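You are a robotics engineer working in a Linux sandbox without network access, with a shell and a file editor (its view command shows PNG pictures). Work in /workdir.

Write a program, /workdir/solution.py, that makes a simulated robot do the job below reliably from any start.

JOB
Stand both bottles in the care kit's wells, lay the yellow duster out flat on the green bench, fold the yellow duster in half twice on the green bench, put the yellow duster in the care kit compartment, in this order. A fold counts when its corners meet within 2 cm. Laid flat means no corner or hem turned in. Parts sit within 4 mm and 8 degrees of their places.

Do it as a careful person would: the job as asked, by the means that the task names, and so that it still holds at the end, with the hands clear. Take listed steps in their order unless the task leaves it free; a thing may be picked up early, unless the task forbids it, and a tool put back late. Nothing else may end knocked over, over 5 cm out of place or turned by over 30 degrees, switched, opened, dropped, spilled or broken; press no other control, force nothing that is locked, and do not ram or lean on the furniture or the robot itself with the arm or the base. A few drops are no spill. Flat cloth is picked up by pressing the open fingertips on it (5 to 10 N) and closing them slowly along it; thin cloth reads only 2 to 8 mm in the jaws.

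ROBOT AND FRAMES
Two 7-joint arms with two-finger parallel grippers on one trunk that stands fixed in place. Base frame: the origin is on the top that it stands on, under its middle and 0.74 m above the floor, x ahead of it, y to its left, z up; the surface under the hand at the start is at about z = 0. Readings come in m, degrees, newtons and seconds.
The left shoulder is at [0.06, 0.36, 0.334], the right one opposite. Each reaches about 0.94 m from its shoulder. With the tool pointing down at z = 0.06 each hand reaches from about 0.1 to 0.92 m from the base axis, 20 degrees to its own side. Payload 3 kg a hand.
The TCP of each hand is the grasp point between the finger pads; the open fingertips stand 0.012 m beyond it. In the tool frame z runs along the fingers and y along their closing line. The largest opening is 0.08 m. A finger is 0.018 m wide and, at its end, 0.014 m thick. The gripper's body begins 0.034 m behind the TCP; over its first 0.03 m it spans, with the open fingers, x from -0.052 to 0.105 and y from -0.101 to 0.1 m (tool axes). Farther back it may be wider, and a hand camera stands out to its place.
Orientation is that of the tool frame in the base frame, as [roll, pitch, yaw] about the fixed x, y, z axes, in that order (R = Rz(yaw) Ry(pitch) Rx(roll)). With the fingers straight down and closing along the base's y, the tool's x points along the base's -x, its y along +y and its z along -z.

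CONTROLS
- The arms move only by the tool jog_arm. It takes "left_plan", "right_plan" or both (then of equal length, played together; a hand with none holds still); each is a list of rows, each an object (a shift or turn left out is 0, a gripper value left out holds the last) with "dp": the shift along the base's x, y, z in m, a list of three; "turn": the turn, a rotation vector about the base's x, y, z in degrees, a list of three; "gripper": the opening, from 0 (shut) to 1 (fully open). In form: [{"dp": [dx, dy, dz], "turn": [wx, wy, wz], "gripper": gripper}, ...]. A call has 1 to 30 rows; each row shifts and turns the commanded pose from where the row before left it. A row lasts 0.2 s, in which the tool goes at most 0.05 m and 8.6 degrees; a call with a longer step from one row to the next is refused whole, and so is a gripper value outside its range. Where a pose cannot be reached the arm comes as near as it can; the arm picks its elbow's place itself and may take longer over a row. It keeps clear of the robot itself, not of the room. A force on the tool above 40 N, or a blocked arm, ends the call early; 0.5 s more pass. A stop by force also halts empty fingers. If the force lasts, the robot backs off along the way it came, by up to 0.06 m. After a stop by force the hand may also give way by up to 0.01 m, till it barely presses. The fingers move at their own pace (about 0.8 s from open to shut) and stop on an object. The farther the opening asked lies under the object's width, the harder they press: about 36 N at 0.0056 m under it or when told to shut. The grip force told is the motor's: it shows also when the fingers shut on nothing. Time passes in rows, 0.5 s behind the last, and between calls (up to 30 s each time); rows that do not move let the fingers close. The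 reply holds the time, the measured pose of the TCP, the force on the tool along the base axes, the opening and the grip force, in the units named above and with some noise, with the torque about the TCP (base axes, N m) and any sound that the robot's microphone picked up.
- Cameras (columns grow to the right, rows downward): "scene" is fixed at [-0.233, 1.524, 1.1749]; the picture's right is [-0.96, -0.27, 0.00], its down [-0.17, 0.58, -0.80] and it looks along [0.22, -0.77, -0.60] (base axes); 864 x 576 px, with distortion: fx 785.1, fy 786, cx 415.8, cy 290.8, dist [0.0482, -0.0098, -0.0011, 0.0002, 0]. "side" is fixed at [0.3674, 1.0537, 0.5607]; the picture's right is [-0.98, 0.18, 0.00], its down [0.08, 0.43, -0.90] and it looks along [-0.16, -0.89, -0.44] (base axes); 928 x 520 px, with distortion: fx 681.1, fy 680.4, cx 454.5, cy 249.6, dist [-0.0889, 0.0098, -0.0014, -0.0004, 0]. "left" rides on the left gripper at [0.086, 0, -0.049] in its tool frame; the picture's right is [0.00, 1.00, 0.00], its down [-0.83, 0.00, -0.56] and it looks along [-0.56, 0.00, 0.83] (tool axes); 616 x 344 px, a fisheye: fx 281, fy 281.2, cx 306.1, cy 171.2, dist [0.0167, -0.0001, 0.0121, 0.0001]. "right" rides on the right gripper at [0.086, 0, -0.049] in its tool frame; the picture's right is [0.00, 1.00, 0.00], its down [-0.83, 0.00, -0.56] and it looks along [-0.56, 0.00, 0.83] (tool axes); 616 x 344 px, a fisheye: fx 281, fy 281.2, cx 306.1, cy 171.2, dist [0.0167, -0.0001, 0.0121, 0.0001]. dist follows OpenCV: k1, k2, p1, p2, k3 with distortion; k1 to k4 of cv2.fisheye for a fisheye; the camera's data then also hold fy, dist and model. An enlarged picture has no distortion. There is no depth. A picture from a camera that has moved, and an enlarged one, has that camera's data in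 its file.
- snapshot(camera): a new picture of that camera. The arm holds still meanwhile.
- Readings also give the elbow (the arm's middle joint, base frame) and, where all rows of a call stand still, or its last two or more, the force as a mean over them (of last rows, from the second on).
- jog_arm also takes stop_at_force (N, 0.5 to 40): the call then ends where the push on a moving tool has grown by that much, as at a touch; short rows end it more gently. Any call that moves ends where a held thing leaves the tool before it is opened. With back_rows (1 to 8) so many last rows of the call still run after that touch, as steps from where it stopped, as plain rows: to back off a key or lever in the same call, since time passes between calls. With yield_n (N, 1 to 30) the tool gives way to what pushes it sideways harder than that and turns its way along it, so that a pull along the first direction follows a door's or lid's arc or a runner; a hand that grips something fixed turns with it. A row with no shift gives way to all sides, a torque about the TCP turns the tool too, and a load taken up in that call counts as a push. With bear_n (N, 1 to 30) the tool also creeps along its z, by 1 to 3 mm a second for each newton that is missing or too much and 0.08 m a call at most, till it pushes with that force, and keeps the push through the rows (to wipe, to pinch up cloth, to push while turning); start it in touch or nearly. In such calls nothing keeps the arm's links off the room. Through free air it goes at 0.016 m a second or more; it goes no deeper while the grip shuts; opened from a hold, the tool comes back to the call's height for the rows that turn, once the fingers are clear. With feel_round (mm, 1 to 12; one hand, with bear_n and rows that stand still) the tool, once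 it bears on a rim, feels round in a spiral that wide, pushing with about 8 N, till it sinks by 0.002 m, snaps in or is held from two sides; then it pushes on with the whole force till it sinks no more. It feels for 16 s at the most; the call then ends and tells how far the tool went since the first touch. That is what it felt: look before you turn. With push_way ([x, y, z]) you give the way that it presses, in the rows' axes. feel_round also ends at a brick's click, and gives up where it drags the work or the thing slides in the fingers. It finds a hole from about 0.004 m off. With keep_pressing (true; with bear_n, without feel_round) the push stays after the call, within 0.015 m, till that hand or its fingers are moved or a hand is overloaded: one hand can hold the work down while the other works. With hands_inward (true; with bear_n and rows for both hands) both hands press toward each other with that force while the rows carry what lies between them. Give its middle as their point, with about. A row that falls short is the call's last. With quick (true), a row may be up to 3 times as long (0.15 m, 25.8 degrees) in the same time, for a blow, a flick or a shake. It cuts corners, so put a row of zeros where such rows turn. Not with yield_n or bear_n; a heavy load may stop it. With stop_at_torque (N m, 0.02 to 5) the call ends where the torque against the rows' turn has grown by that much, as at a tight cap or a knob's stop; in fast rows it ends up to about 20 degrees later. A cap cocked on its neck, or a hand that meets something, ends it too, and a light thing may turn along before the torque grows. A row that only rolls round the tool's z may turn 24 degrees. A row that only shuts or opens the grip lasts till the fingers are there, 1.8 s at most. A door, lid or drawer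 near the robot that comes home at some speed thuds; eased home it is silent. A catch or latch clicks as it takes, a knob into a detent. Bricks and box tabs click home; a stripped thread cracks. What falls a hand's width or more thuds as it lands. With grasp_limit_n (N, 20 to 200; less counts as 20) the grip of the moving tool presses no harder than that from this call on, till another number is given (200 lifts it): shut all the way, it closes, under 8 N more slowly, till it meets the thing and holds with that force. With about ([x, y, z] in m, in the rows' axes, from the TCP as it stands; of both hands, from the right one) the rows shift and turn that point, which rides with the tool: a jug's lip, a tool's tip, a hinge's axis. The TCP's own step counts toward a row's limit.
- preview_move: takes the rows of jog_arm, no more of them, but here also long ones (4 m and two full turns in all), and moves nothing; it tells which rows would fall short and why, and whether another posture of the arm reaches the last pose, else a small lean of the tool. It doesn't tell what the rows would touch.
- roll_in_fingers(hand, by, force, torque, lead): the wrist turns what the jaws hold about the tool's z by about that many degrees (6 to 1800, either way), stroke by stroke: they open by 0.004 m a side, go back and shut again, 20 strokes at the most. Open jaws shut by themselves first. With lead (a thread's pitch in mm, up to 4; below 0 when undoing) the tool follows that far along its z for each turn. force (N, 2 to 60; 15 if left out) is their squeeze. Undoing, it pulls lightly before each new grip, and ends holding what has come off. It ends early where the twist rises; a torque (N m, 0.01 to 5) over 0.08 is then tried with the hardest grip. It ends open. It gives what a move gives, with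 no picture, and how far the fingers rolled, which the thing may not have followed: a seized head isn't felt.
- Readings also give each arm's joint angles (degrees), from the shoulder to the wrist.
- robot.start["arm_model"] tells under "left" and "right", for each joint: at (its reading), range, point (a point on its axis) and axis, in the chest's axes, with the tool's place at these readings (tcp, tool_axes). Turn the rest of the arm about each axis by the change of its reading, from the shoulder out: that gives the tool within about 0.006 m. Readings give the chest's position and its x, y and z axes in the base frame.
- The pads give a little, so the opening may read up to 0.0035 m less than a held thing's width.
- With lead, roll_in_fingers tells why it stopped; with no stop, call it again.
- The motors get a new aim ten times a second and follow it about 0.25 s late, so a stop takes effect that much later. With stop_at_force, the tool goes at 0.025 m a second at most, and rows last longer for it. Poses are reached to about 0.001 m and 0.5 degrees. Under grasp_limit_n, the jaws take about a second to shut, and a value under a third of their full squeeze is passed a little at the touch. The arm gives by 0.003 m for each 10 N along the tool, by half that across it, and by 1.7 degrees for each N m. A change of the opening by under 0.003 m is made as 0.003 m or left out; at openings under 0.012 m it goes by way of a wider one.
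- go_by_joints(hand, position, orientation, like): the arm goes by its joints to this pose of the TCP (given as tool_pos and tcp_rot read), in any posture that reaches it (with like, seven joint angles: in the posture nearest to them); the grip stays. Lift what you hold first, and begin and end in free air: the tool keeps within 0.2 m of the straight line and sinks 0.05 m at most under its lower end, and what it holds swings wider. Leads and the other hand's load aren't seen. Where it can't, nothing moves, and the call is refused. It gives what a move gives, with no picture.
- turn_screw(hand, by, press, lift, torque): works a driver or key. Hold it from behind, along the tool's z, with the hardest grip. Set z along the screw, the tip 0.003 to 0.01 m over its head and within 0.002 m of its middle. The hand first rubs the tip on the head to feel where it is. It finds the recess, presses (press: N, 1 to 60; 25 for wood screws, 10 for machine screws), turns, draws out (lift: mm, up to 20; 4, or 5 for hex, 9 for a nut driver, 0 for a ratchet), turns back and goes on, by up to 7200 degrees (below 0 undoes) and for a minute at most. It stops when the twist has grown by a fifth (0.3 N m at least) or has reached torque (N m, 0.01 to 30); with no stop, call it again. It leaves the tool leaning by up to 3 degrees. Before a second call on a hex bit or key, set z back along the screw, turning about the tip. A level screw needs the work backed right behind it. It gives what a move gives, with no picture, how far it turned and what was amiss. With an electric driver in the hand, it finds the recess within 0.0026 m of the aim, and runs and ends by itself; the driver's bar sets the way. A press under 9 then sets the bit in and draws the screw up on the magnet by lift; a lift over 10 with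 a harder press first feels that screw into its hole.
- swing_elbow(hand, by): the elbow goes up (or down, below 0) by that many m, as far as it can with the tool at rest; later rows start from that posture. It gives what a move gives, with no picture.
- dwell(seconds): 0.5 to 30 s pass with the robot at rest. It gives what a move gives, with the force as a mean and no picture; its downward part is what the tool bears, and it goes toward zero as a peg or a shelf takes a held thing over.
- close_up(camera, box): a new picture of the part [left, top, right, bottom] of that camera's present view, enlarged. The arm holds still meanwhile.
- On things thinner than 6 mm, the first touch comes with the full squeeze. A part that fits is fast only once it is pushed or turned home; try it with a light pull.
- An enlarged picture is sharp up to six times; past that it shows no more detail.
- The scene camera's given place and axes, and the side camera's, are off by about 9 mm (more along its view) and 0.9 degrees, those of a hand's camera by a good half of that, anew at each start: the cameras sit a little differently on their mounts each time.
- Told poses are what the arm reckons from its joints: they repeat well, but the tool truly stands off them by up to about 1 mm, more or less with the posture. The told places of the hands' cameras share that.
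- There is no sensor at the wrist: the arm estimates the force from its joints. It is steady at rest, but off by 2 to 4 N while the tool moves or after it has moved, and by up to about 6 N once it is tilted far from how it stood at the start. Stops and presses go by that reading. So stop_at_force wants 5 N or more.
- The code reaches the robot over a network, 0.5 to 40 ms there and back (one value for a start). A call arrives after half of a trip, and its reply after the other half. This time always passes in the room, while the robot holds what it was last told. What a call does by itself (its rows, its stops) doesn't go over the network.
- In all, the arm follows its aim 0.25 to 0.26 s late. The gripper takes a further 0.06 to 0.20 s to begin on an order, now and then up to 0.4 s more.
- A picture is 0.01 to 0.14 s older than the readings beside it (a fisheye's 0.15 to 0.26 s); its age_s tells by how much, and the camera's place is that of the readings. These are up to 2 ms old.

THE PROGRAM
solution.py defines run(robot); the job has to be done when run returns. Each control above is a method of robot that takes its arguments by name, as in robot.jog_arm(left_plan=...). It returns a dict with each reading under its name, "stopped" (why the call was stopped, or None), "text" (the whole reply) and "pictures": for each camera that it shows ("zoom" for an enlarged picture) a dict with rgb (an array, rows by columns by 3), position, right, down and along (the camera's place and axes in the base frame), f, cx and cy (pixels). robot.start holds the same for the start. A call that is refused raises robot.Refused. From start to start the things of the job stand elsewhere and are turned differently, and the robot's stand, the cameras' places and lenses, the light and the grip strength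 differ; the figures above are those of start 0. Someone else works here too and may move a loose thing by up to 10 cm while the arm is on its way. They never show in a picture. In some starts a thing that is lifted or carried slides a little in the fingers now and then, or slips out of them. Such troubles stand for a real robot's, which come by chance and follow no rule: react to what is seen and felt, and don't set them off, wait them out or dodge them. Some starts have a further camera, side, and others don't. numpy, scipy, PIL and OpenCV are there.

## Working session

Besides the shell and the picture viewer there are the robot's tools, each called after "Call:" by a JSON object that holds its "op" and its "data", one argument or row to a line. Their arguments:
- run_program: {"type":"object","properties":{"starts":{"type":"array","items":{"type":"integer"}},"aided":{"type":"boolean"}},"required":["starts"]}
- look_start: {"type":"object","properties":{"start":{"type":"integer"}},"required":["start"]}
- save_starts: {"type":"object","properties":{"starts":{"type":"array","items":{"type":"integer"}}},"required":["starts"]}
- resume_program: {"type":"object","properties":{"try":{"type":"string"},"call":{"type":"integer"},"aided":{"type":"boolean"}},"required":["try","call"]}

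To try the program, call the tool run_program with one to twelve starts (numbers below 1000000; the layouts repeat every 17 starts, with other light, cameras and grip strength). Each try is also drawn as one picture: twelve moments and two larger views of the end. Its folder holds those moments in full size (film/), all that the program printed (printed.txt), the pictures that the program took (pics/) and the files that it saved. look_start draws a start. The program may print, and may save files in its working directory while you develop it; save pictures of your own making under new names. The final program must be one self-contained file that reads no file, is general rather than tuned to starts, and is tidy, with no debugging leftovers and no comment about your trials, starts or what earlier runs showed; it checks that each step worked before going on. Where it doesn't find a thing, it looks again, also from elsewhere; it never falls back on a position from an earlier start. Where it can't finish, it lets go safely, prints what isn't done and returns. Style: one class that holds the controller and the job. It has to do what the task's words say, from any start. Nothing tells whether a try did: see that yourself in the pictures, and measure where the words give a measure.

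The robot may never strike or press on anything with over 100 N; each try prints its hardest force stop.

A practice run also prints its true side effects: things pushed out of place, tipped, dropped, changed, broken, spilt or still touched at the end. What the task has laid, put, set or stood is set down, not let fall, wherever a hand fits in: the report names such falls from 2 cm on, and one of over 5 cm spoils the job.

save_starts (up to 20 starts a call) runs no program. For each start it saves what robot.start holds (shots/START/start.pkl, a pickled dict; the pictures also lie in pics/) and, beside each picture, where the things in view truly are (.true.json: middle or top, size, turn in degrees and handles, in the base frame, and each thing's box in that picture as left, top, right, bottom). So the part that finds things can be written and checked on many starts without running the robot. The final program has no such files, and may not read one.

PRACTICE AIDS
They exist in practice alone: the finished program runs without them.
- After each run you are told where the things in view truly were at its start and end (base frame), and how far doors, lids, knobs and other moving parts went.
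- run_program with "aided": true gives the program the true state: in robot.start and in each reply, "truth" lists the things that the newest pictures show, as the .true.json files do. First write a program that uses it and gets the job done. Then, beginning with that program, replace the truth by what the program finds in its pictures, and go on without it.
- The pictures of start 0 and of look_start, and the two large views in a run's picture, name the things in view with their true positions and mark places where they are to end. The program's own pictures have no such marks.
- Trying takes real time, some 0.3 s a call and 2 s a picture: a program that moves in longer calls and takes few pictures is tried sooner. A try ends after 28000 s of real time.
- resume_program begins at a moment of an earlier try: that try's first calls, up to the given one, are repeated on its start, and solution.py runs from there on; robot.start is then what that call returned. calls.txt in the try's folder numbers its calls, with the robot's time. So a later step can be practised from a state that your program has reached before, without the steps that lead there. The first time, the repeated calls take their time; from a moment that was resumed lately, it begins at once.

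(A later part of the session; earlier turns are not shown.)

View /workdir/tmp/b.png

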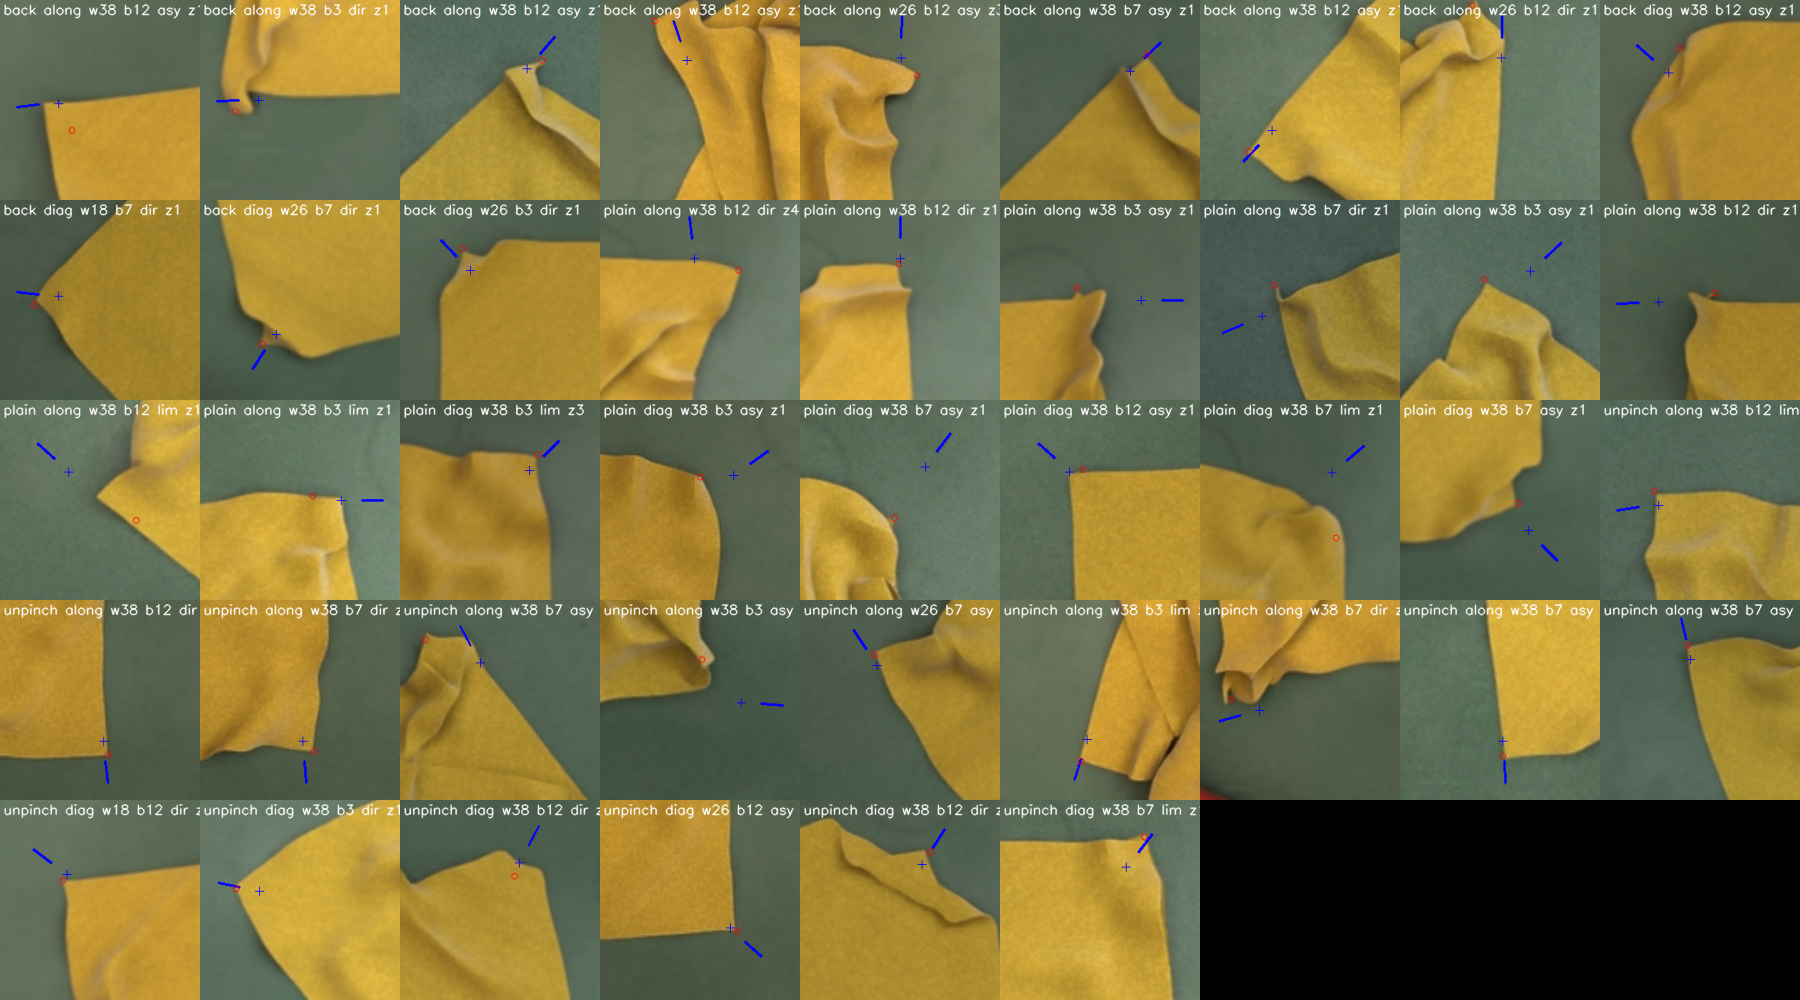

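View /workdir/tmp/a.png

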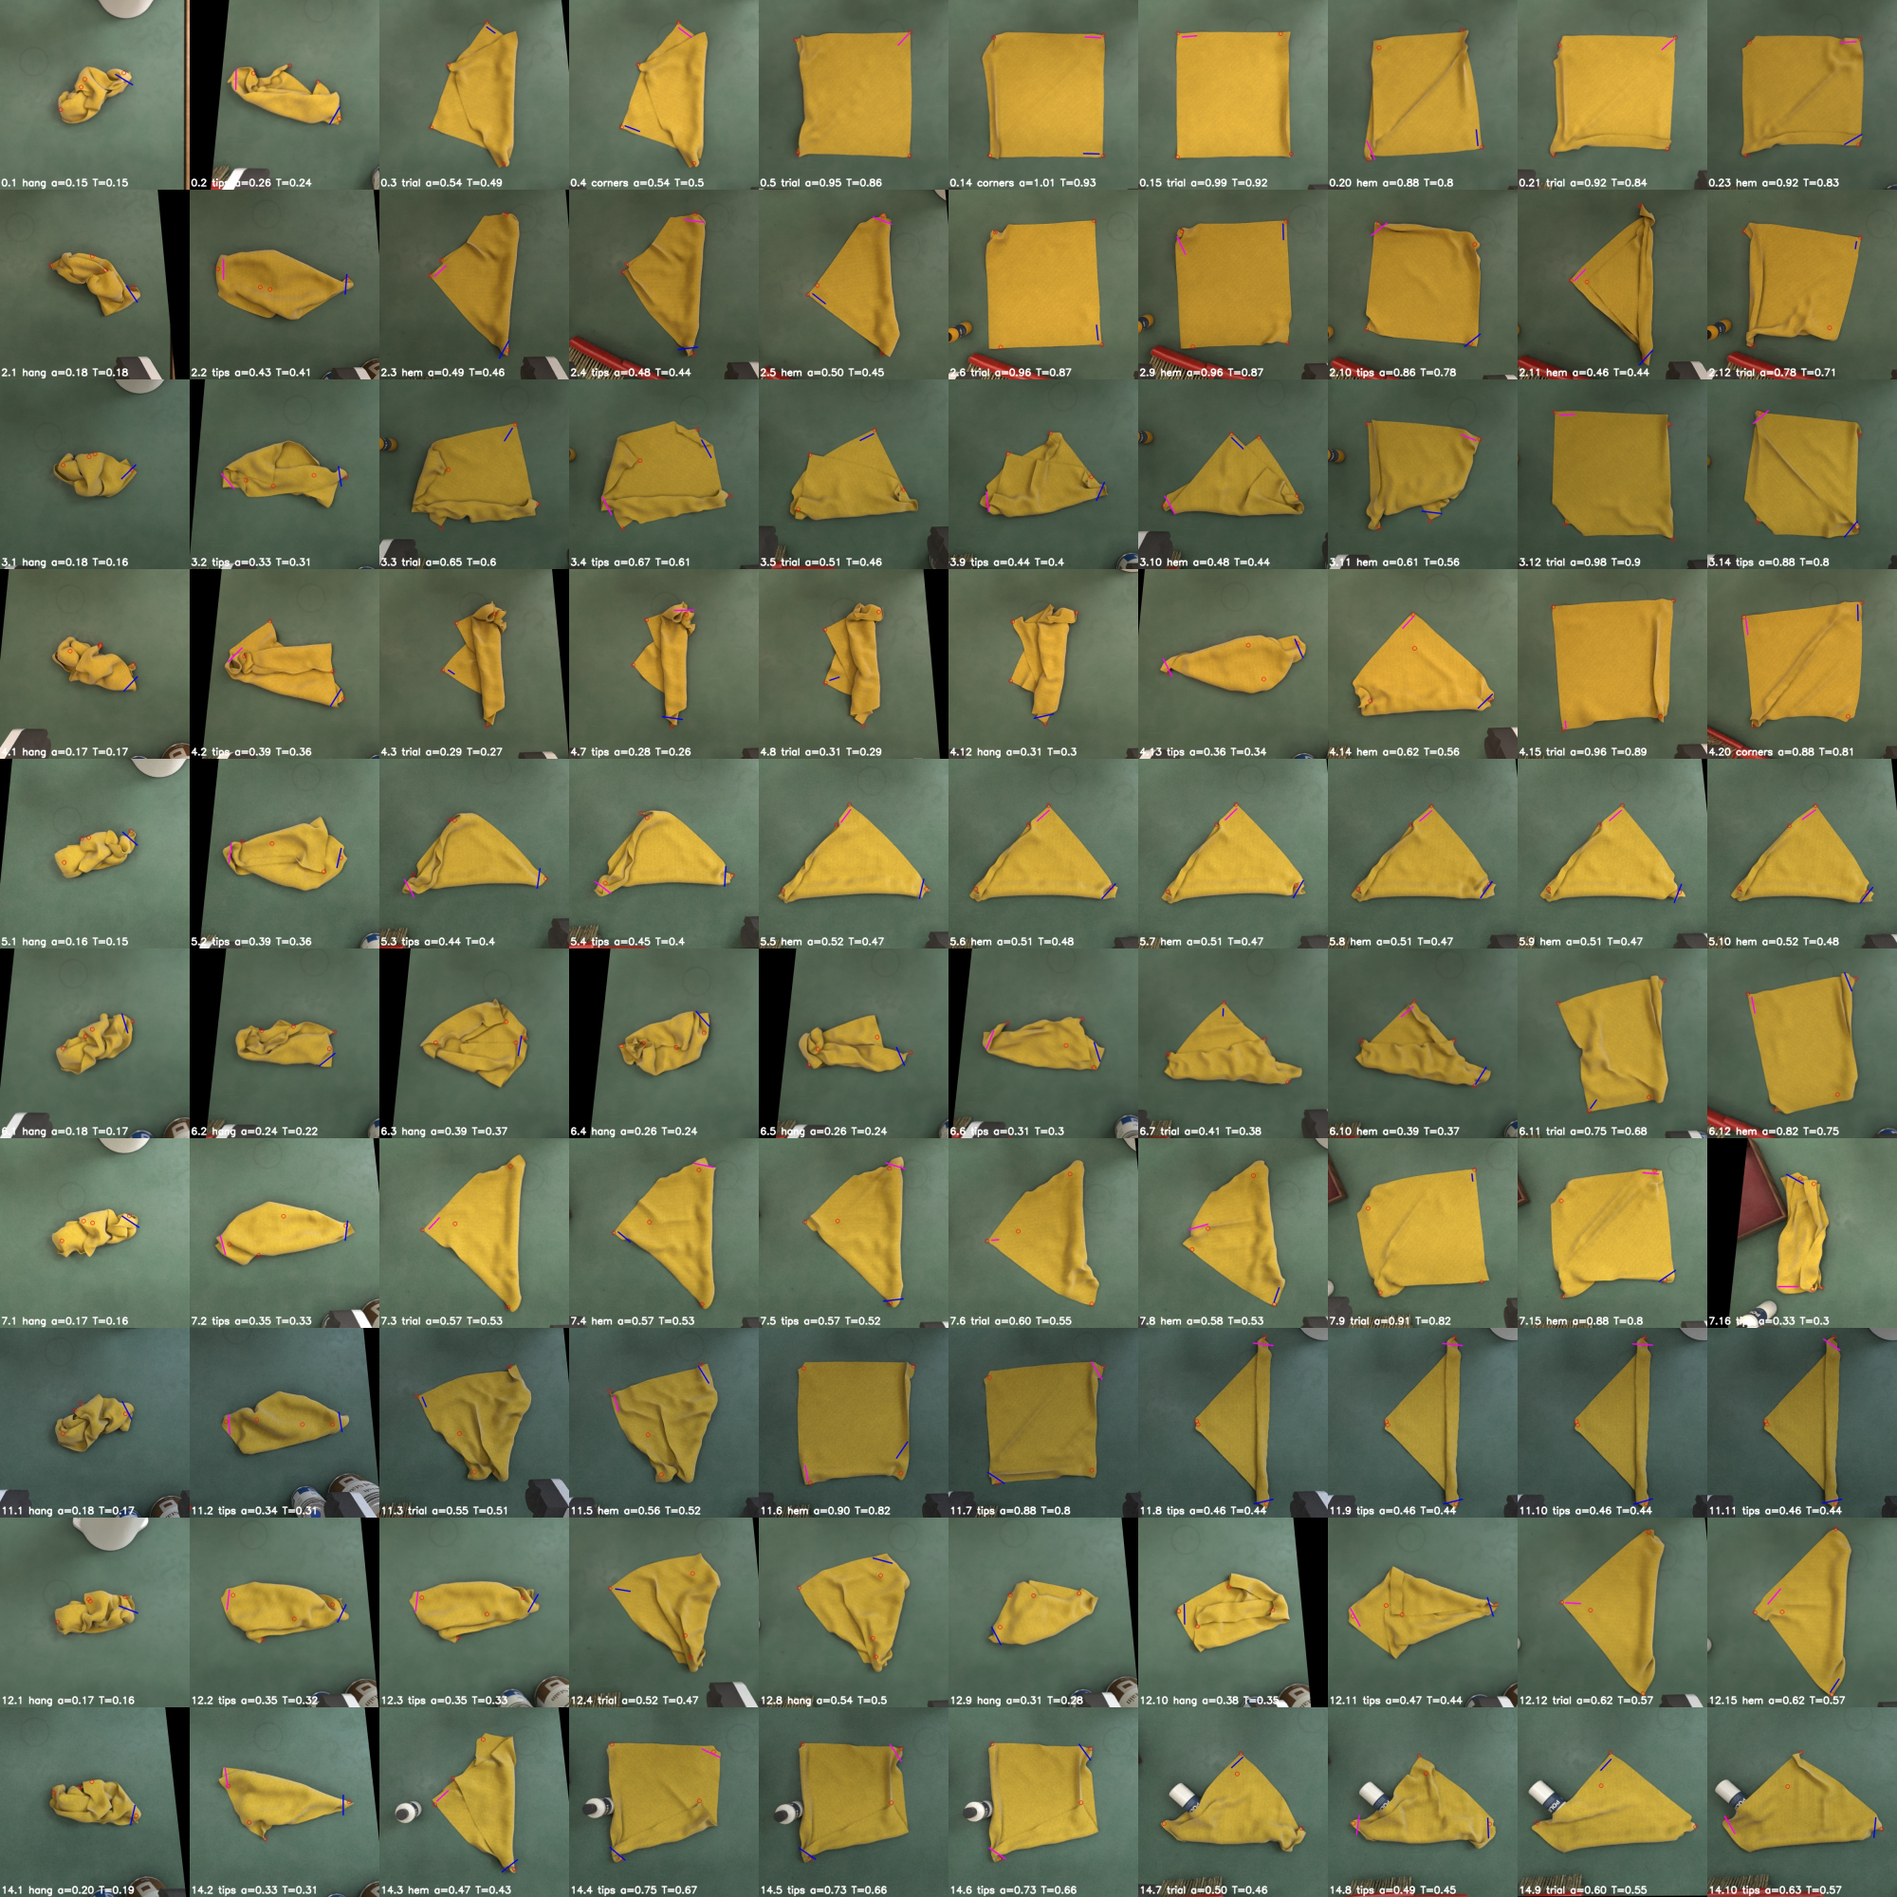

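```bash
cd /workdir; wc -l src/*.py dev/*.py; cat src/00_head.py src/10_math.py
```

```text
   47 src/00_head.py
  181 src/10_math.py
  240 src/20_motion.py
  273 src/30_seeing.py
  110 src/40_bottles.py
  247 src/50_cloth.py
   54 dev/base0.py
   68 dev/base1.py
  100 dev/base2.py
  140 dev/base3.py
   54 dev/debug.py
    8 dev/e_bottle.py
   17 dev/e_flat.py
   91 dev/e_pinch.py
   11 dev/e_survey.py
   20 dev/fake.py
   10 dev/lg.py
   22 dev/mont.py
    1 dev/starts.py
 1694 total
"""Stows two bottles in a care kit, then spreads, folds and stows a duster.

A hand pose is the array [x, y, z, yaw, pitch, roll, opening]: the TCP in m, the turn about the
vertical (0: jaws close along y, camera toward the robot), the degrees by which the wrist leans
away from the camera (pitch) and along the closing line (roll), and the jaws' opening in m.
"""
import itertools

import cv2
import numpy as np
from scipy.optimize import least_squares
from scipy.spatial.transform import Rotation

LEFT, RIGHT = 'left', 'right'
HANDS = (LEFT, RIGHT)
OTHER = {LEFT: RIGHT, RIGHT: LEFT}
SIDE = {LEFT: 1.0, RIGHT: -1.0}
FULL_OPENING = 0.08
FINGERS_DOWN = Rotation.from_euler('y', 180, degrees=True)
CAMERA_MOUNT = np.array([0.086, 0.0, -0.049])
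CAMERA_AXES = np.array([[0, 1, 0], [-0.827, 0, -0.562], [-0.562, 0, 0.827]])

# Balls (tool x, y, z, radius) that enclose the two fingers, the gripper, its camera and the wrist.
HAND_BALLS = np.array([
    [0, 0, -0.004, 0.014], [0, 0, -0.004, 0.014], [0, -0.07, -0.066, 0.036], [0, -0.025, -0.066, 0.036],
    [0, 0.025, -0.066, 0.036], [0, 0.07, -0.066, 0.036], [0.088, 0, -0.052, 0.022],
    [0.05, 0, -0.08, 0.025], [-0.035, 0, -0.07, 0.028], [0, -0.04, -0.13, 0.052],
    [0, 0.04, -0.13, 0.052], [0, 0, -0.19, 0.058], [0, 0, -0.255, 0.05]])
UPPER_ARM, FOREARM, WRIST_OFFSET, HAND_LENGTH = 0.327, 0.393, 0.088, 0.2104
SPAN_RANGE = (0.245, 0.68)
ELBOW = len(HAND_BALLS) + 5
LEANS = np.array(list(itertools.product((-20.0, -10.0, 0.0, 10.0, 20.0, 32.0, 45.0), (-18.0, 0.0, 18.0))))
MAST_BALLS = np.array([[0, 0, z, 0.06] for z in np.arange(0.03, 0.9, 0.08)])
BASE_BALLS = np.array([[0, 0, -0.28, 0.085], [0, 0, -0.2, 0.075], [0, 0, -0.11, 0.085], [0, 0, 0, 0.11]])

MAP_ORIGIN, MAP_SHAPE, MAP_CELL = np.array([-0.1, -0.8]), (450, 800), 0.002
CLUTTER_HEIGHT = 0.12

# The kit's own frame has its origin in the kit's middle and x toward the wells.
KIT_HALF, KIT_TOP, KIT_FLOOR = np.array([0.135, 0.105]), 0.03, 0.005
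COMPARTMENT_MIDDLE, COMPARTMENT_HALF = np.array([-0.0315, 0.0]), np.array([0.098, 0.1])
CAP_RADIUS, CAP_HEIGHT, SHOULDER_HEIGHT = 0.01, 0.018, 0.012
BOTTLES = {
    'yellow oil bottle': dict(radius=0.015, height=0.098, label=(0.029, 0.0635), well=(0.1, -0.048), white=False),
    'white polish bottle': dict(radius=0.02, height=0.113, label=(0.0425, 0.0765), well=(0.1, 0.047), white=True)}

DUSTER = 0.3


class Trouble(Exception):
    """A step could not be done."""


def unit(vector):
    return np.asarray(vector, float) / max(np.linalg.norm(vector), 1e-9)


def heading(degrees):
    return np.array([np.cos(np.radians(degrees)), np.sin(np.radians(degrees))])


def bearing(vector):
    return float(np.degrees(np.arctan2(vector[1], vector[0])))


def across(vector):
    return np.array([-vector[1], vector[0]])


def wrapped(degrees, period=360.0):
    return (degrees + period / 2) % period - period / 2


def turned(vectors, degrees):
    """Plane vectors turned about the vertical."""
    along = heading(degrees)
    return np.asarray(vectors, float) @ np.array([along, across(along)])


def raised(points, z):
    """Plane points at height z."""
    points = np.asarray(points, float)
    return np.concatenate([points, np.broadcast_to(z, points.shape[:-1])[..., None]], axis=-1)


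def grid(*axes):
    return np.stack(np.meshgrid(*axes, indexing='ij'), axis=-1).reshape(-1, len(axes))


def pose_of(xy, z, yaw=0.0, pitch=0.0, roll=0.0, opening=FULL_OPENING):
    return np.array([xy[0], xy[1], z, yaw, pitch, roll, opening], float)


def changed(pose, xy=None, z=None, yaw=None, pitch=None, roll=None, opening=None):
    pose = np.array(pose, float)
    for place, value in zip((slice(0, 2), 2, 3, 4, 5, 6), (xy, z, yaw, pitch, roll, opening)):
        if value is not None:
            pose[..., place] = value
    return pose


def shut(legs):
    return [{hand: changed(pose, opening=0.0) for hand, pose in leg.items()} for leg in legs]


def rotation_of(pose):
    yaw, pitch, roll = np.moveaxis(pose[..., 3:6], -1, 0)
    turn = Rotation.from_rotvec(np.stack([0 * yaw, 0 * yaw, yaw], axis=-1), degrees=True)
    return turn * Rotation.from_rotvec(np.stack([-roll, pitch, 0 * yaw], axis=-1), degrees=True) * FINGERS_DOWN


def drawn_back(pose, distance):
    """The pose moved back along the fingers."""
    pose = np.array(pose, float)
    pose[..., :3] -= distance * rotation_of(pose).apply([0, 0, 1])
    return pose


def shoulder_of(hand):
    return np.array([0.06, 0.36 * SIDE[hand], 0.334])


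def arm_balls(hand, poses):
    """Balls (x, y, z, radius) that enclose the arm at each pose, and the shoulder-wrist spans."""
    poses = np.atleast_2d(poses)
    axes, shoulder = rotation_of(poses).as_matrix(), shoulder_of(hand)
    local = np.repeat(HAND_BALLS[None, :, :3], len(poses), axis=0)
    local[:, :2, 1] = (poses[:, 6:] / 2 + 0.006) * [-1, 1]
    centres = poses[:, None, :3] + local @ axes.transpose(0, 2, 1)
    fingers = axes[:, :, 2]
    top = poses[:, :3] - HAND_LENGTH * fingers
    inward = shoulder - top - fingers * np.sum((shoulder - top) * fingers, axis=1, keepdims=True)
    wrist = top + WRIST_OFFSET * inward / np.linalg.norm(inward, axis=1, keepdims=True)
    span = np.linalg.norm(wrist - shoulder, axis=1, keepdims=True)
    line = (wrist - shoulder) / span
    up = [0, 0, 1] - line * line[:, 2:]
    foot = (UPPER_ARM ** 2 - FOREARM ** 2 + span ** 2) / (2 * span)
    rise = np.sqrt(np.maximum(UPPER_ARM ** 2 - foot ** 2, 0))
    elbow = shoulder + foot * line + rise * up / np.linalg.norm(up, axis=1, keepdims=True)
    links = [wrist + (elbow - wrist) * share for share in np.linspace(0, 1, 6)] + [(elbow + shoulder) / 2]
    centres = np.concatenate([centres, np.stack(links, axis=1)], axis=1)
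    radii = np.concatenate([HAND_BALLS[:, 3], [0.08, 0.085, 0.075, 0.07, 0.075, 0.085, 0.085]])
    return np.concatenate([centres, np.broadcast_to(radii[:, None], centres.shape[:2] + (1,))], axis=2), span[:, 0]


def ball_gap(one, other):
    """The least distance between two sets of balls, for each pose."""
    apart = np.linalg.norm(one[..., :, None, :3] - other[..., None, :, :3], axis=-1)
    return (apart - one[..., :, None, 3] - other[..., None, :, 3]).min(axis=(-2, -1))


def rays_of(view, pixels):
    """Directions, in the camera's axes, in which these pixels look."""
    pixels = np.asarray(pixels, float).reshape(-1, 2)
    flat = (pixels - [view['cx'], view['cy']]) / [view['f'], view.get('fy', view['f'])]
    if view.get('model') == 'fisheye':
        flat = cv2.fisheye.undistortPoints(flat[None], np.eye(3), np.array(view['dist'], float))[0]
    rays = np.column_stack([flat, np.ones(len(flat))])
    return rays / np.linalg.norm(rays, axis=1, keepdims=True)


def pixels_of(view, points):
    """Where points of the base frame show in a picture."""
    local = (np.asarray(points, float) - view['place']) @ view['axes']
    flat = local[..., :2] / np.maximum(local[..., 2:], 1e-3)
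    if view.get('model') == 'fisheye':
        radius = np.maximum(np.linalg.norm(flat, axis=-1, keepdims=True), 1e-9)
        angle = np.arctan(radius)
        flat = flat / radius * angle * np.polyval([*view['dist'][3::-1], 1.0], angle ** 2)
    return flat * [view['f'], view.get('fy', view['f'])] + [view['cx'], view['cy']]


def on_level(view, pixels, z):
    """The points (x, y) at height z that these pixels show."""
    rays = rays_of(view, pixels) @ view['axes'].T
    reach = (z - view['place'][2]) / np.minimum(rays[:, 2:], -1e-3)
    return view['place'][:2] + rays[:, :2] * reach


def top_view(view, image, origin, shape, cell, z=0.0, fill=0.0):
    """An image of this view redrawn from above at height z: rows along x, columns along y."""
    x, y = np.meshgrid(*(origin[i] + cell * np.arange(shape[i]) for i in (0, 1)), indexing='ij')
    pixels = pixels_of(view, np.dstack([x, y, np.full_like(x, z)])).astype(np.float32)
    return cv2.remap(image.astype(np.float32), pixels[..., 0], pixels[..., 1], cv2.INTER_LINEAR,
                     borderValue=(fill,) * 4)


def disc(radius):
    return cv2.getStructuringElement(cv2.MORPH_ELLIPSE, (2 * radius + 1, 2 * radius + 1))


def blurred(image, sigma):
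    return cv2.GaussianBlur(image.astype(np.float32), (0, 0), sigma)


def peak_of(scores):
    """Row and column of the highest score, to a fraction of a cell; None if it lies on the rim."""
    row, column = np.unravel_index(np.argmax(scores), scores.shape)
    if not (0 < row < scores.shape[0] - 1 and 0 < column < scores.shape[1] - 1):
        return None
    lines = (scores[row - 1:row + 2, column], scores[row, column - 1:column + 2])
    return np.array([row, column]) + [0.5 * (a - c) / min(a - 2 * b + c, -1e-9) for a, b, c in lines]


def sampled(view, image, points):
    """The image's values at the places where these points show; 0 outside the picture."""
    pixels = pixels_of(view, points).astype(np.float32)
    flat = pixels.reshape(-1, 2)
    values = [cv2.remap(image, part[None, :, 0], part[None, :, 1], cv2.INTER_LINEAR)[0]
              for part in np.array_split(flat, len(flat) // 30000 + 1)]
    return np.concatenate(values).reshape(pixels.shape[:-1] + image.shape[2:])


def edge_strength(view, points, normals, gap):
    """The mean change of colour across an outline; points has the outline on its last but one axis."""
    inner, outer = (sampled(view, view['smooth'], points + side * gap * normals) for side in (-1, 1))
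    seen = np.minimum(inner[..., 3], outer[..., 3]) > 0.99
    return np.mean(np.sqrt(np.linalg.norm((inner - outer)[..., :3], axis=-1)) * seen, axis=-1)


def climbed(score, start, steps, reach=3):
    """Searches ever finer grids around start for the values of highest score(candidates, gap)."""
    best = np.array(start, float)
    for scale in (1.0, 0.4, 0.15):
        candidates = best + grid(*[np.arange(-reach, reach + 1) * step * scale for step in steps])
        scores = score(candidates, max(steps[0] * scale, 0.0006))
        best = candidates[np.argmax(scores)]
    return best, scores.max()
```

```bash
cd /workdir; cat src/20_motion.py
```

```text
class Job:
    """The controller of both arms and the job that it does."""

    def __init__(self, robot):
        self.robot = robot
        self.state = robot.start
        self.aim = {hand: pose_of((0, 0), 0) for hand in HANDS}
        for hand in HANDS:
            self.aim[hand] = self.measured(hand)
        self.camera_error = {hand: np.zeros(6) for hand in HANDS}
        self.bench_colour = {}
        self.free = np.zeros(MAP_SHAPE, bool)
        self.room = None
        self.walls = None
        self.kit = None
        self.bottles = {}
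        self.load = {}

    # ------------------------------------------------------------------ moving

    def measured(self, hand):
        """The pose as the arm reads it, with the opening last asked for."""
        rotation = Rotation.from_euler('xyz', self.state[hand + '_tcp_rot'], degrees=True)
        up = -rotation.apply([0, 0, 1])
        lean = unit(up[:2]) * np.degrees(np.arccos(np.clip(up[2], -1, 1)))
        upright = rotation_of(pose_of((0, 0), 0, 0, *lean)).inv() * rotation
        last = self.aim[hand]
        yaw = last[3] + wrapped(-upright.as_rotvec(degrees=True)[2] - last[3])
        position = self.state[hand + '_tool_pos']
        return pose_of(position, position[2], yaw, *turned(lean, -yaw), last[6])

    def move(self, *legs, step=0.045, **options):
        """Goes through legs, each {hand: pose} with an optional 'step' (m a row) or 'rows'.

        Returns whether the hands got to the last pose without a stop.
        """
        hands = [hand for hand in HANDS if any(hand in leg for leg in legs)]
        track = [{hand: self.aim[hand] for hand in hands}]
        for leg in legs:
            begin = track[-1]
            shift = {hand: leg.get(hand, begin[hand]) - begin[hand] for hand in hands}
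            rows = max(leg.get('rows', 1), *(
                int(np.ceil(max(np.linalg.norm(d[:3]) / leg.get('step', step), np.linalg.norm(d[3:6]) / 8.0) - 1e-6))
                for d in shift.values()))
            for row in range(1, rows + 1):
                track.append({hand: changed(begin[hand] + shift[hand] * row / rows,
                                            opening=begin[hand][6] + shift[hand][6]) for hand in hands})
        for first in range(0, len(track) - 1, 30):
            if not self.play(track[first:first + 31], options):
                return False
        return True

    def play(self, track, options):
        """One call of jog_arm along a track of poses."""
        plans = {}
        for hand in track[0]:
            plans[hand + '_plan'] = rows = []
            for before, after in zip(track, track[1:]):
                turn = rotation_of(after[hand]) * rotation_of(before[hand]).inv()
                rows.append({'dp': (after[hand] - before[hand])[:3].tolist(),
                             'turn': turn.as_rotvec(degrees=True).tolist(),
                             'gripper': float(np.clip(after[hand][6] / FULL_OPENING, 0, 1))})
        self.state = self.robot.jog_arm(**plans, **options)
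        arrived = not self.state['stopped']
        for hand, goal in track[-1].items():
            self.aim[hand] = goal
            off = self.measured(hand) - goal
            if 'bear_n' not in options:
                arrived = arrived and np.linalg.norm(off[:3]) < 0.012 and np.linalg.norm(off[3:6]) < 5
        for hand, goal in track[-1].items():
            if not arrived or 'bear_n' in options:
                self.aim[hand] = self.measured(hand)
        return arrived

    def margins(self, hand, poses):
        """How far (m) each pose is from the arm's limits and from touching the room; below 0 is bad."""
        poses = np.atleast_2d(poses)
        balls, span = arm_balls(hand, poses)
        if hand in self.load:
            balls = np.concatenate([balls, self.load[hand] + np.pad(poses[:, None, :3], ((0, 0), (0, 0), (0, 1)))], axis=1)
        x, y, z, radius = np.moveaxis(balls, 2, 0)
        azimuth = np.degrees(np.arctan2(*(poses[:, :2] - shoulder_of(hand)[:2]).T[::-1]))
        wrist_turn = SIDE[hand] * (poses[:, 3] - azimuth)
        gaps = [span - SPAN_RANGE[0], SPAN_RANGE[1] - span, (wrist_turn + 192) / 500, (102 - wrist_turn) / 500,
                ball_gap(balls[:, :14], MAST_BALLS), (z - radius)[:, 2:].min(axis=1) + 0.006]
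        for owner in HANDS:
            gaps.append(ball_gap(balls[:, :14 if owner == hand else 20], BASE_BALLS + [*shoulder_of(owner), 0]))
        if self.room is not None:
            front, right = self.walls
            gaps.append((np.minimum(front - x - np.where(z > 0.2, 0.025, 0.0), y - right) - radius).min(axis=1))
            cells = np.clip(np.rint((balls[..., :2] - MAP_ORIGIN) / MAP_CELL).astype(int), 0, np.array(MAP_SHAPE) - 1)
            above = np.maximum(z - CLUTTER_HEIGHT, 0)
            gaps.append((np.hypot(self.room[cells[..., 0], cells[..., 1]], above) - radius).min(axis=1))
        if self.kit is not None:
            local = np.abs(turned(balls[..., :2] - self.kit[:2], -self.kit[2]))
            outside = np.linalg.norm(np.maximum(local - KIT_HALF, 0), axis=-1)
            clear = np.hypot(outside, np.maximum(z - KIT_TOP, 0)) - radius
            inside = np.abs(turned(balls[:, :2, :2] - self.on_kit(COMPARTMENT_MIDDLE), -self.kit[2]))
            clear[:, :2] = np.maximum(clear[:, :2], (COMPARTMENT_HALF - inside).min(axis=-1) - radius[:, :2])
            gaps.append(clear.min(axis=1) + 0.004)
        for name, (place, floor) in self.bottles.items():
            outside = np.maximum(np.linalg.norm(balls[..., :2] - place, axis=-1) - BOTTLES[name]['radius'], 0)
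            gaps.append((np.hypot(outside, np.maximum(z - floor - BOTTLES[name]['height'], 0)) - radius).min(axis=1))
        return np.min(gaps, axis=0)

    def pair_margins(self, poses):
        """The margins of both arms at {hand: poses}, which includes the gap between them."""
        poses = {hand: np.atleast_2d(poses.get(hand, self.aim[hand])) for hand in HANDS}
        gap = ball_gap(*(arm_balls(hand, poses[hand])[0] for hand in HANDS)) - 0.005
        return np.minimum(gap, np.minimum(*(self.margins(hand, poses[hand]) for hand in HANDS)))

    def on_kit(self, local):
        return self.kit[:2] + turned(local, self.kit[2])

    def route(self, hand, goal, height):
        """Poses from the present one to the goal: up to this height, across past everything, and down."""
        begin = self.aim[hand]
        first, last = changed(begin, z=max(begin[2], height)), changed(goal, z=max(goal[2], height))
        middle = (first + last) / 2
        vias = [middle] + [changed(middle, xy=middle[:2] + shift) for shift in grid(*[np.arange(-3, 4) * 0.05] * 2)]
        if hand not in self.load:
            vias += [changed(via, z=max(middle[2], z), pitch=pitch, roll=0) for via in vias[1::3]
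                     for z, pitch in ((0.22, middle[4]), (0.22, 0), (0.35, 0))]
        vias = np.array(vias)
        share = np.linspace(0, 1, 9)[1:, None, None]
        samples = np.concatenate([first + (vias - first) * share, vias + (last - vias) * share[:-1]])
        ends = min(0.008, *self.margins(hand, [first, last]))
        lack = np.maximum(ends - self.margins(hand, samples.reshape(-1, 7)).reshape(-1, len(vias)).min(axis=0), 0)
        length = sum(np.linalg.norm((vias - end)[:, :6] * [1, 1, 1, 0, 0.002, 0.002], axis=1) for end in (first, last))
        via = vias[np.argmin(length + 100 * lack)]
        return [begin, first, changed(via, opening=goal[6]), last, goal]

    def travel(self, goals, height=0.15, **options):
        """Takes hands to their goals through free air, together if they keep apart, else in turn."""
        routes = {hand: self.route(hand, goal, height) for hand, goal in goals.items()}
        orders = [[tuple(goals)]] + ([[(LEFT,), (RIGHT,)], [(RIGHT,), (LEFT,)]] if len(goals) > 1 else [])
        plans = []
        for order in orders:
            legs, track = [], [dict(self.aim)]
            for hands, index in itertools.product(order, range(1, 5)):
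                leg = {hand: routes[hand][index] for hand in hands}
                if any(np.abs(pose - track[-1][hand])[:6].max() > 1e-4 for hand, pose in leg.items()):
                    legs.append(leg)
                    track.append({**track[-1], **leg})
            plans.append((min(self.least_gap(track), 0.01), legs))
        gap, legs = max(plans, key=lambda plan: plan[0])
        if gap < -0.012:
            raise Trouble('the arms are in each other\'s way')
        if not self.move(*legs, dict(goals), **options):
            raise Trouble('a move fell short: ' + str(self.state['stopped'] or 'out of reach'))
        self.raise_elbows()

    @staticmethod
    def least_gap(track):
        """The least distance between the arms along a track of {hand: pose} for both."""
        steps = np.linspace(0, len(track) - 1, 8 * len(track))[1:]
        balls = []
        for hand in HANDS:
            poses = np.array([stop[hand] for stop in track])
            poses = np.column_stack([np.interp(steps, range(len(track)), column) for column in poses.T])
            balls.append(arm_balls(hand, poses)[0])
        return ball_gap(*balls).min()

    def lean_options(self, hand, track):
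        """Each pose of a track in all leans, and what each costs; on the bench both fingertips stay level."""
        poses = changed(np.repeat(track[:, None], len(LEANS), axis=1), pitch=LEANS[:, 0], roll=LEANS[:, 1])
        costs = np.where(track[:, 2:3] < 0.03, (LEANS[:, 0] / 20) ** 2 + 100 * np.abs(LEANS[:, 1]),
                         np.sum((LEANS / 60) ** 2, axis=1))
        balls = arm_balls(hand, poses.reshape(-1, 7))[0]
        outward = track[:, :2] - shoulder_of(hand)[:2]
        outward = np.repeat(outward / np.linalg.norm(outward, axis=1, keepdims=True), len(LEANS), axis=0)
        cramped = np.maximum(-0.13 - np.sum((balls[:, ELBOW, :2] - shoulder_of(hand)[:2]) * outward, axis=1), 0)
        lack = np.maximum(0.01 - self.margins(hand, poses.reshape(-1, 7)), 0)
        return poses, costs + (1000 * lack + 15 * cramped).reshape(costs.shape), balls.reshape(*costs.shape, -1, 4)

    def best_leans(self, options):
        """The cost and {hand: track} of the leans that suit both arms; a hand without options rests."""
        options = dict(options)
        count = len(next(iter(options.values()))[0])
        for hand in set(HANDS) - set(options):
            rest = self.resting(hand)
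            options[hand] = [np.tile(part, (count,) + (1,) * part.ndim) for part in (
                rest[None], np.zeros(1), arm_balls(hand, rest)[0])]
        (left, left_costs, left_balls), (right, right_costs, right_balls) = (options[hand] for hand in HANDS)
        gap = ball_gap(left_balls[:, :, None], right_balls[:, None])
        costs = (left_costs[:, :, None] + right_costs[:, None] + 600 * np.maximum(0.015 - gap, 0)).reshape(count, -1)
        first, second = np.unravel_index(costs.argmin(axis=1), gap.shape[1:])
        return costs.min(axis=1).sum(), {LEFT: left[range(count), first], RIGHT: right[range(count), second]}

    def leaned(self, tracks):
        """The legs along {hand: track}, with leans that keep the arms within reach and off everything."""
        leaned = self.best_leans({hand: self.lean_options(hand, np.array(track)) for hand, track in tracks.items()})[1]
        return [dict(zip(tracks, poses)) for poses in zip(*(leaned[hand] for hand in tracks))]

    def plan_tracks(self, ways):
        """Picks one of the ways, and hands, yaws and leans for it.

        A way is (cost, tracks, plays): one or two tracks of upright poses, and by how many degrees the yaw of
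        each may differ. Returns the cost, the way's index, and the legs, whose hands come in the tracks' order.
        """
        candidates = []
        for index, (cost, tracks, plays) in enumerate(ways):
            options = [{hand: [] for hand in HANDS} for _ in tracks]
            for (number, track), hand in itertools.product(enumerate(tracks), HANDS):
                for flip, play in itertools.product(range(-360, 361, 180), {-plays[number], 0, plays[number]}):
                    yaws = track[:, 3] + flip + play
                    if np.abs(yaws).max() < 200:
                        option = self.lean_options(hand, changed(track, yaw=yaws))
                        crossing = np.maximum(-SIDE[hand] * track[:, 1], 0).mean()
                        options[number][hand].append((abs(play) / 60 + np.abs(yaws).mean() / 200 + 4 * crossing, option))
            for hands in itertools.permutations(HANDS, len(tracks)):
                for choice in itertools.product(*(option[hand] for option, hand in zip(options, hands))):
                    extra = cost + sum(part[0] for part in choice)
                    bound = extra + sum(part[1][1].min(axis=1).sum() for part in choice)
                    candidates.append((bound, extra, index, {hand: part[1] for hand, part in zip(hands, choice)}))
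        best = (np.inf, None, None)
        for bound, extra, index, options in sorted(candidates, key=lambda candidate: candidate[0])[:16]:
            if bound < best[0]:
                cost, tracks = self.best_leans(options)
                if cost + extra < best[0]:
                    best = cost + extra, index, [dict(zip(options, poses)) for poses in zip(*map(tracks.get, options))]
        return best

    def raise_elbows(self):
        """Brings an elbow that has drifted aside back over its arm."""
        for hand in HANDS:
            elbow = arm_balls(hand, self.aim[hand])[0][0, ELBOW, :3]
            if np.linalg.norm(elbow - self.state[hand + '_elbow']) > 0.07:
                before = (self.state[hand + '_elbow'], self.state[hand + '_joint angles'])
                try:
                    self.state = self.robot.swing_elbow(hand=hand, by=0.2)
                except self.robot.Refused as refusal:
                    log('RES refused', refusal)
                log('RES elbow', hand, elbow, before, '->', self.state[hand + '_elbow'], self.state[hand + '_joint angles'])

    def resting(self, hand):
        """A pose high on the hand's own side, out of the other's way."""
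        return pose_of((0.38, 0.4 * SIDE[hand]), 0.34, 0, 10)
```

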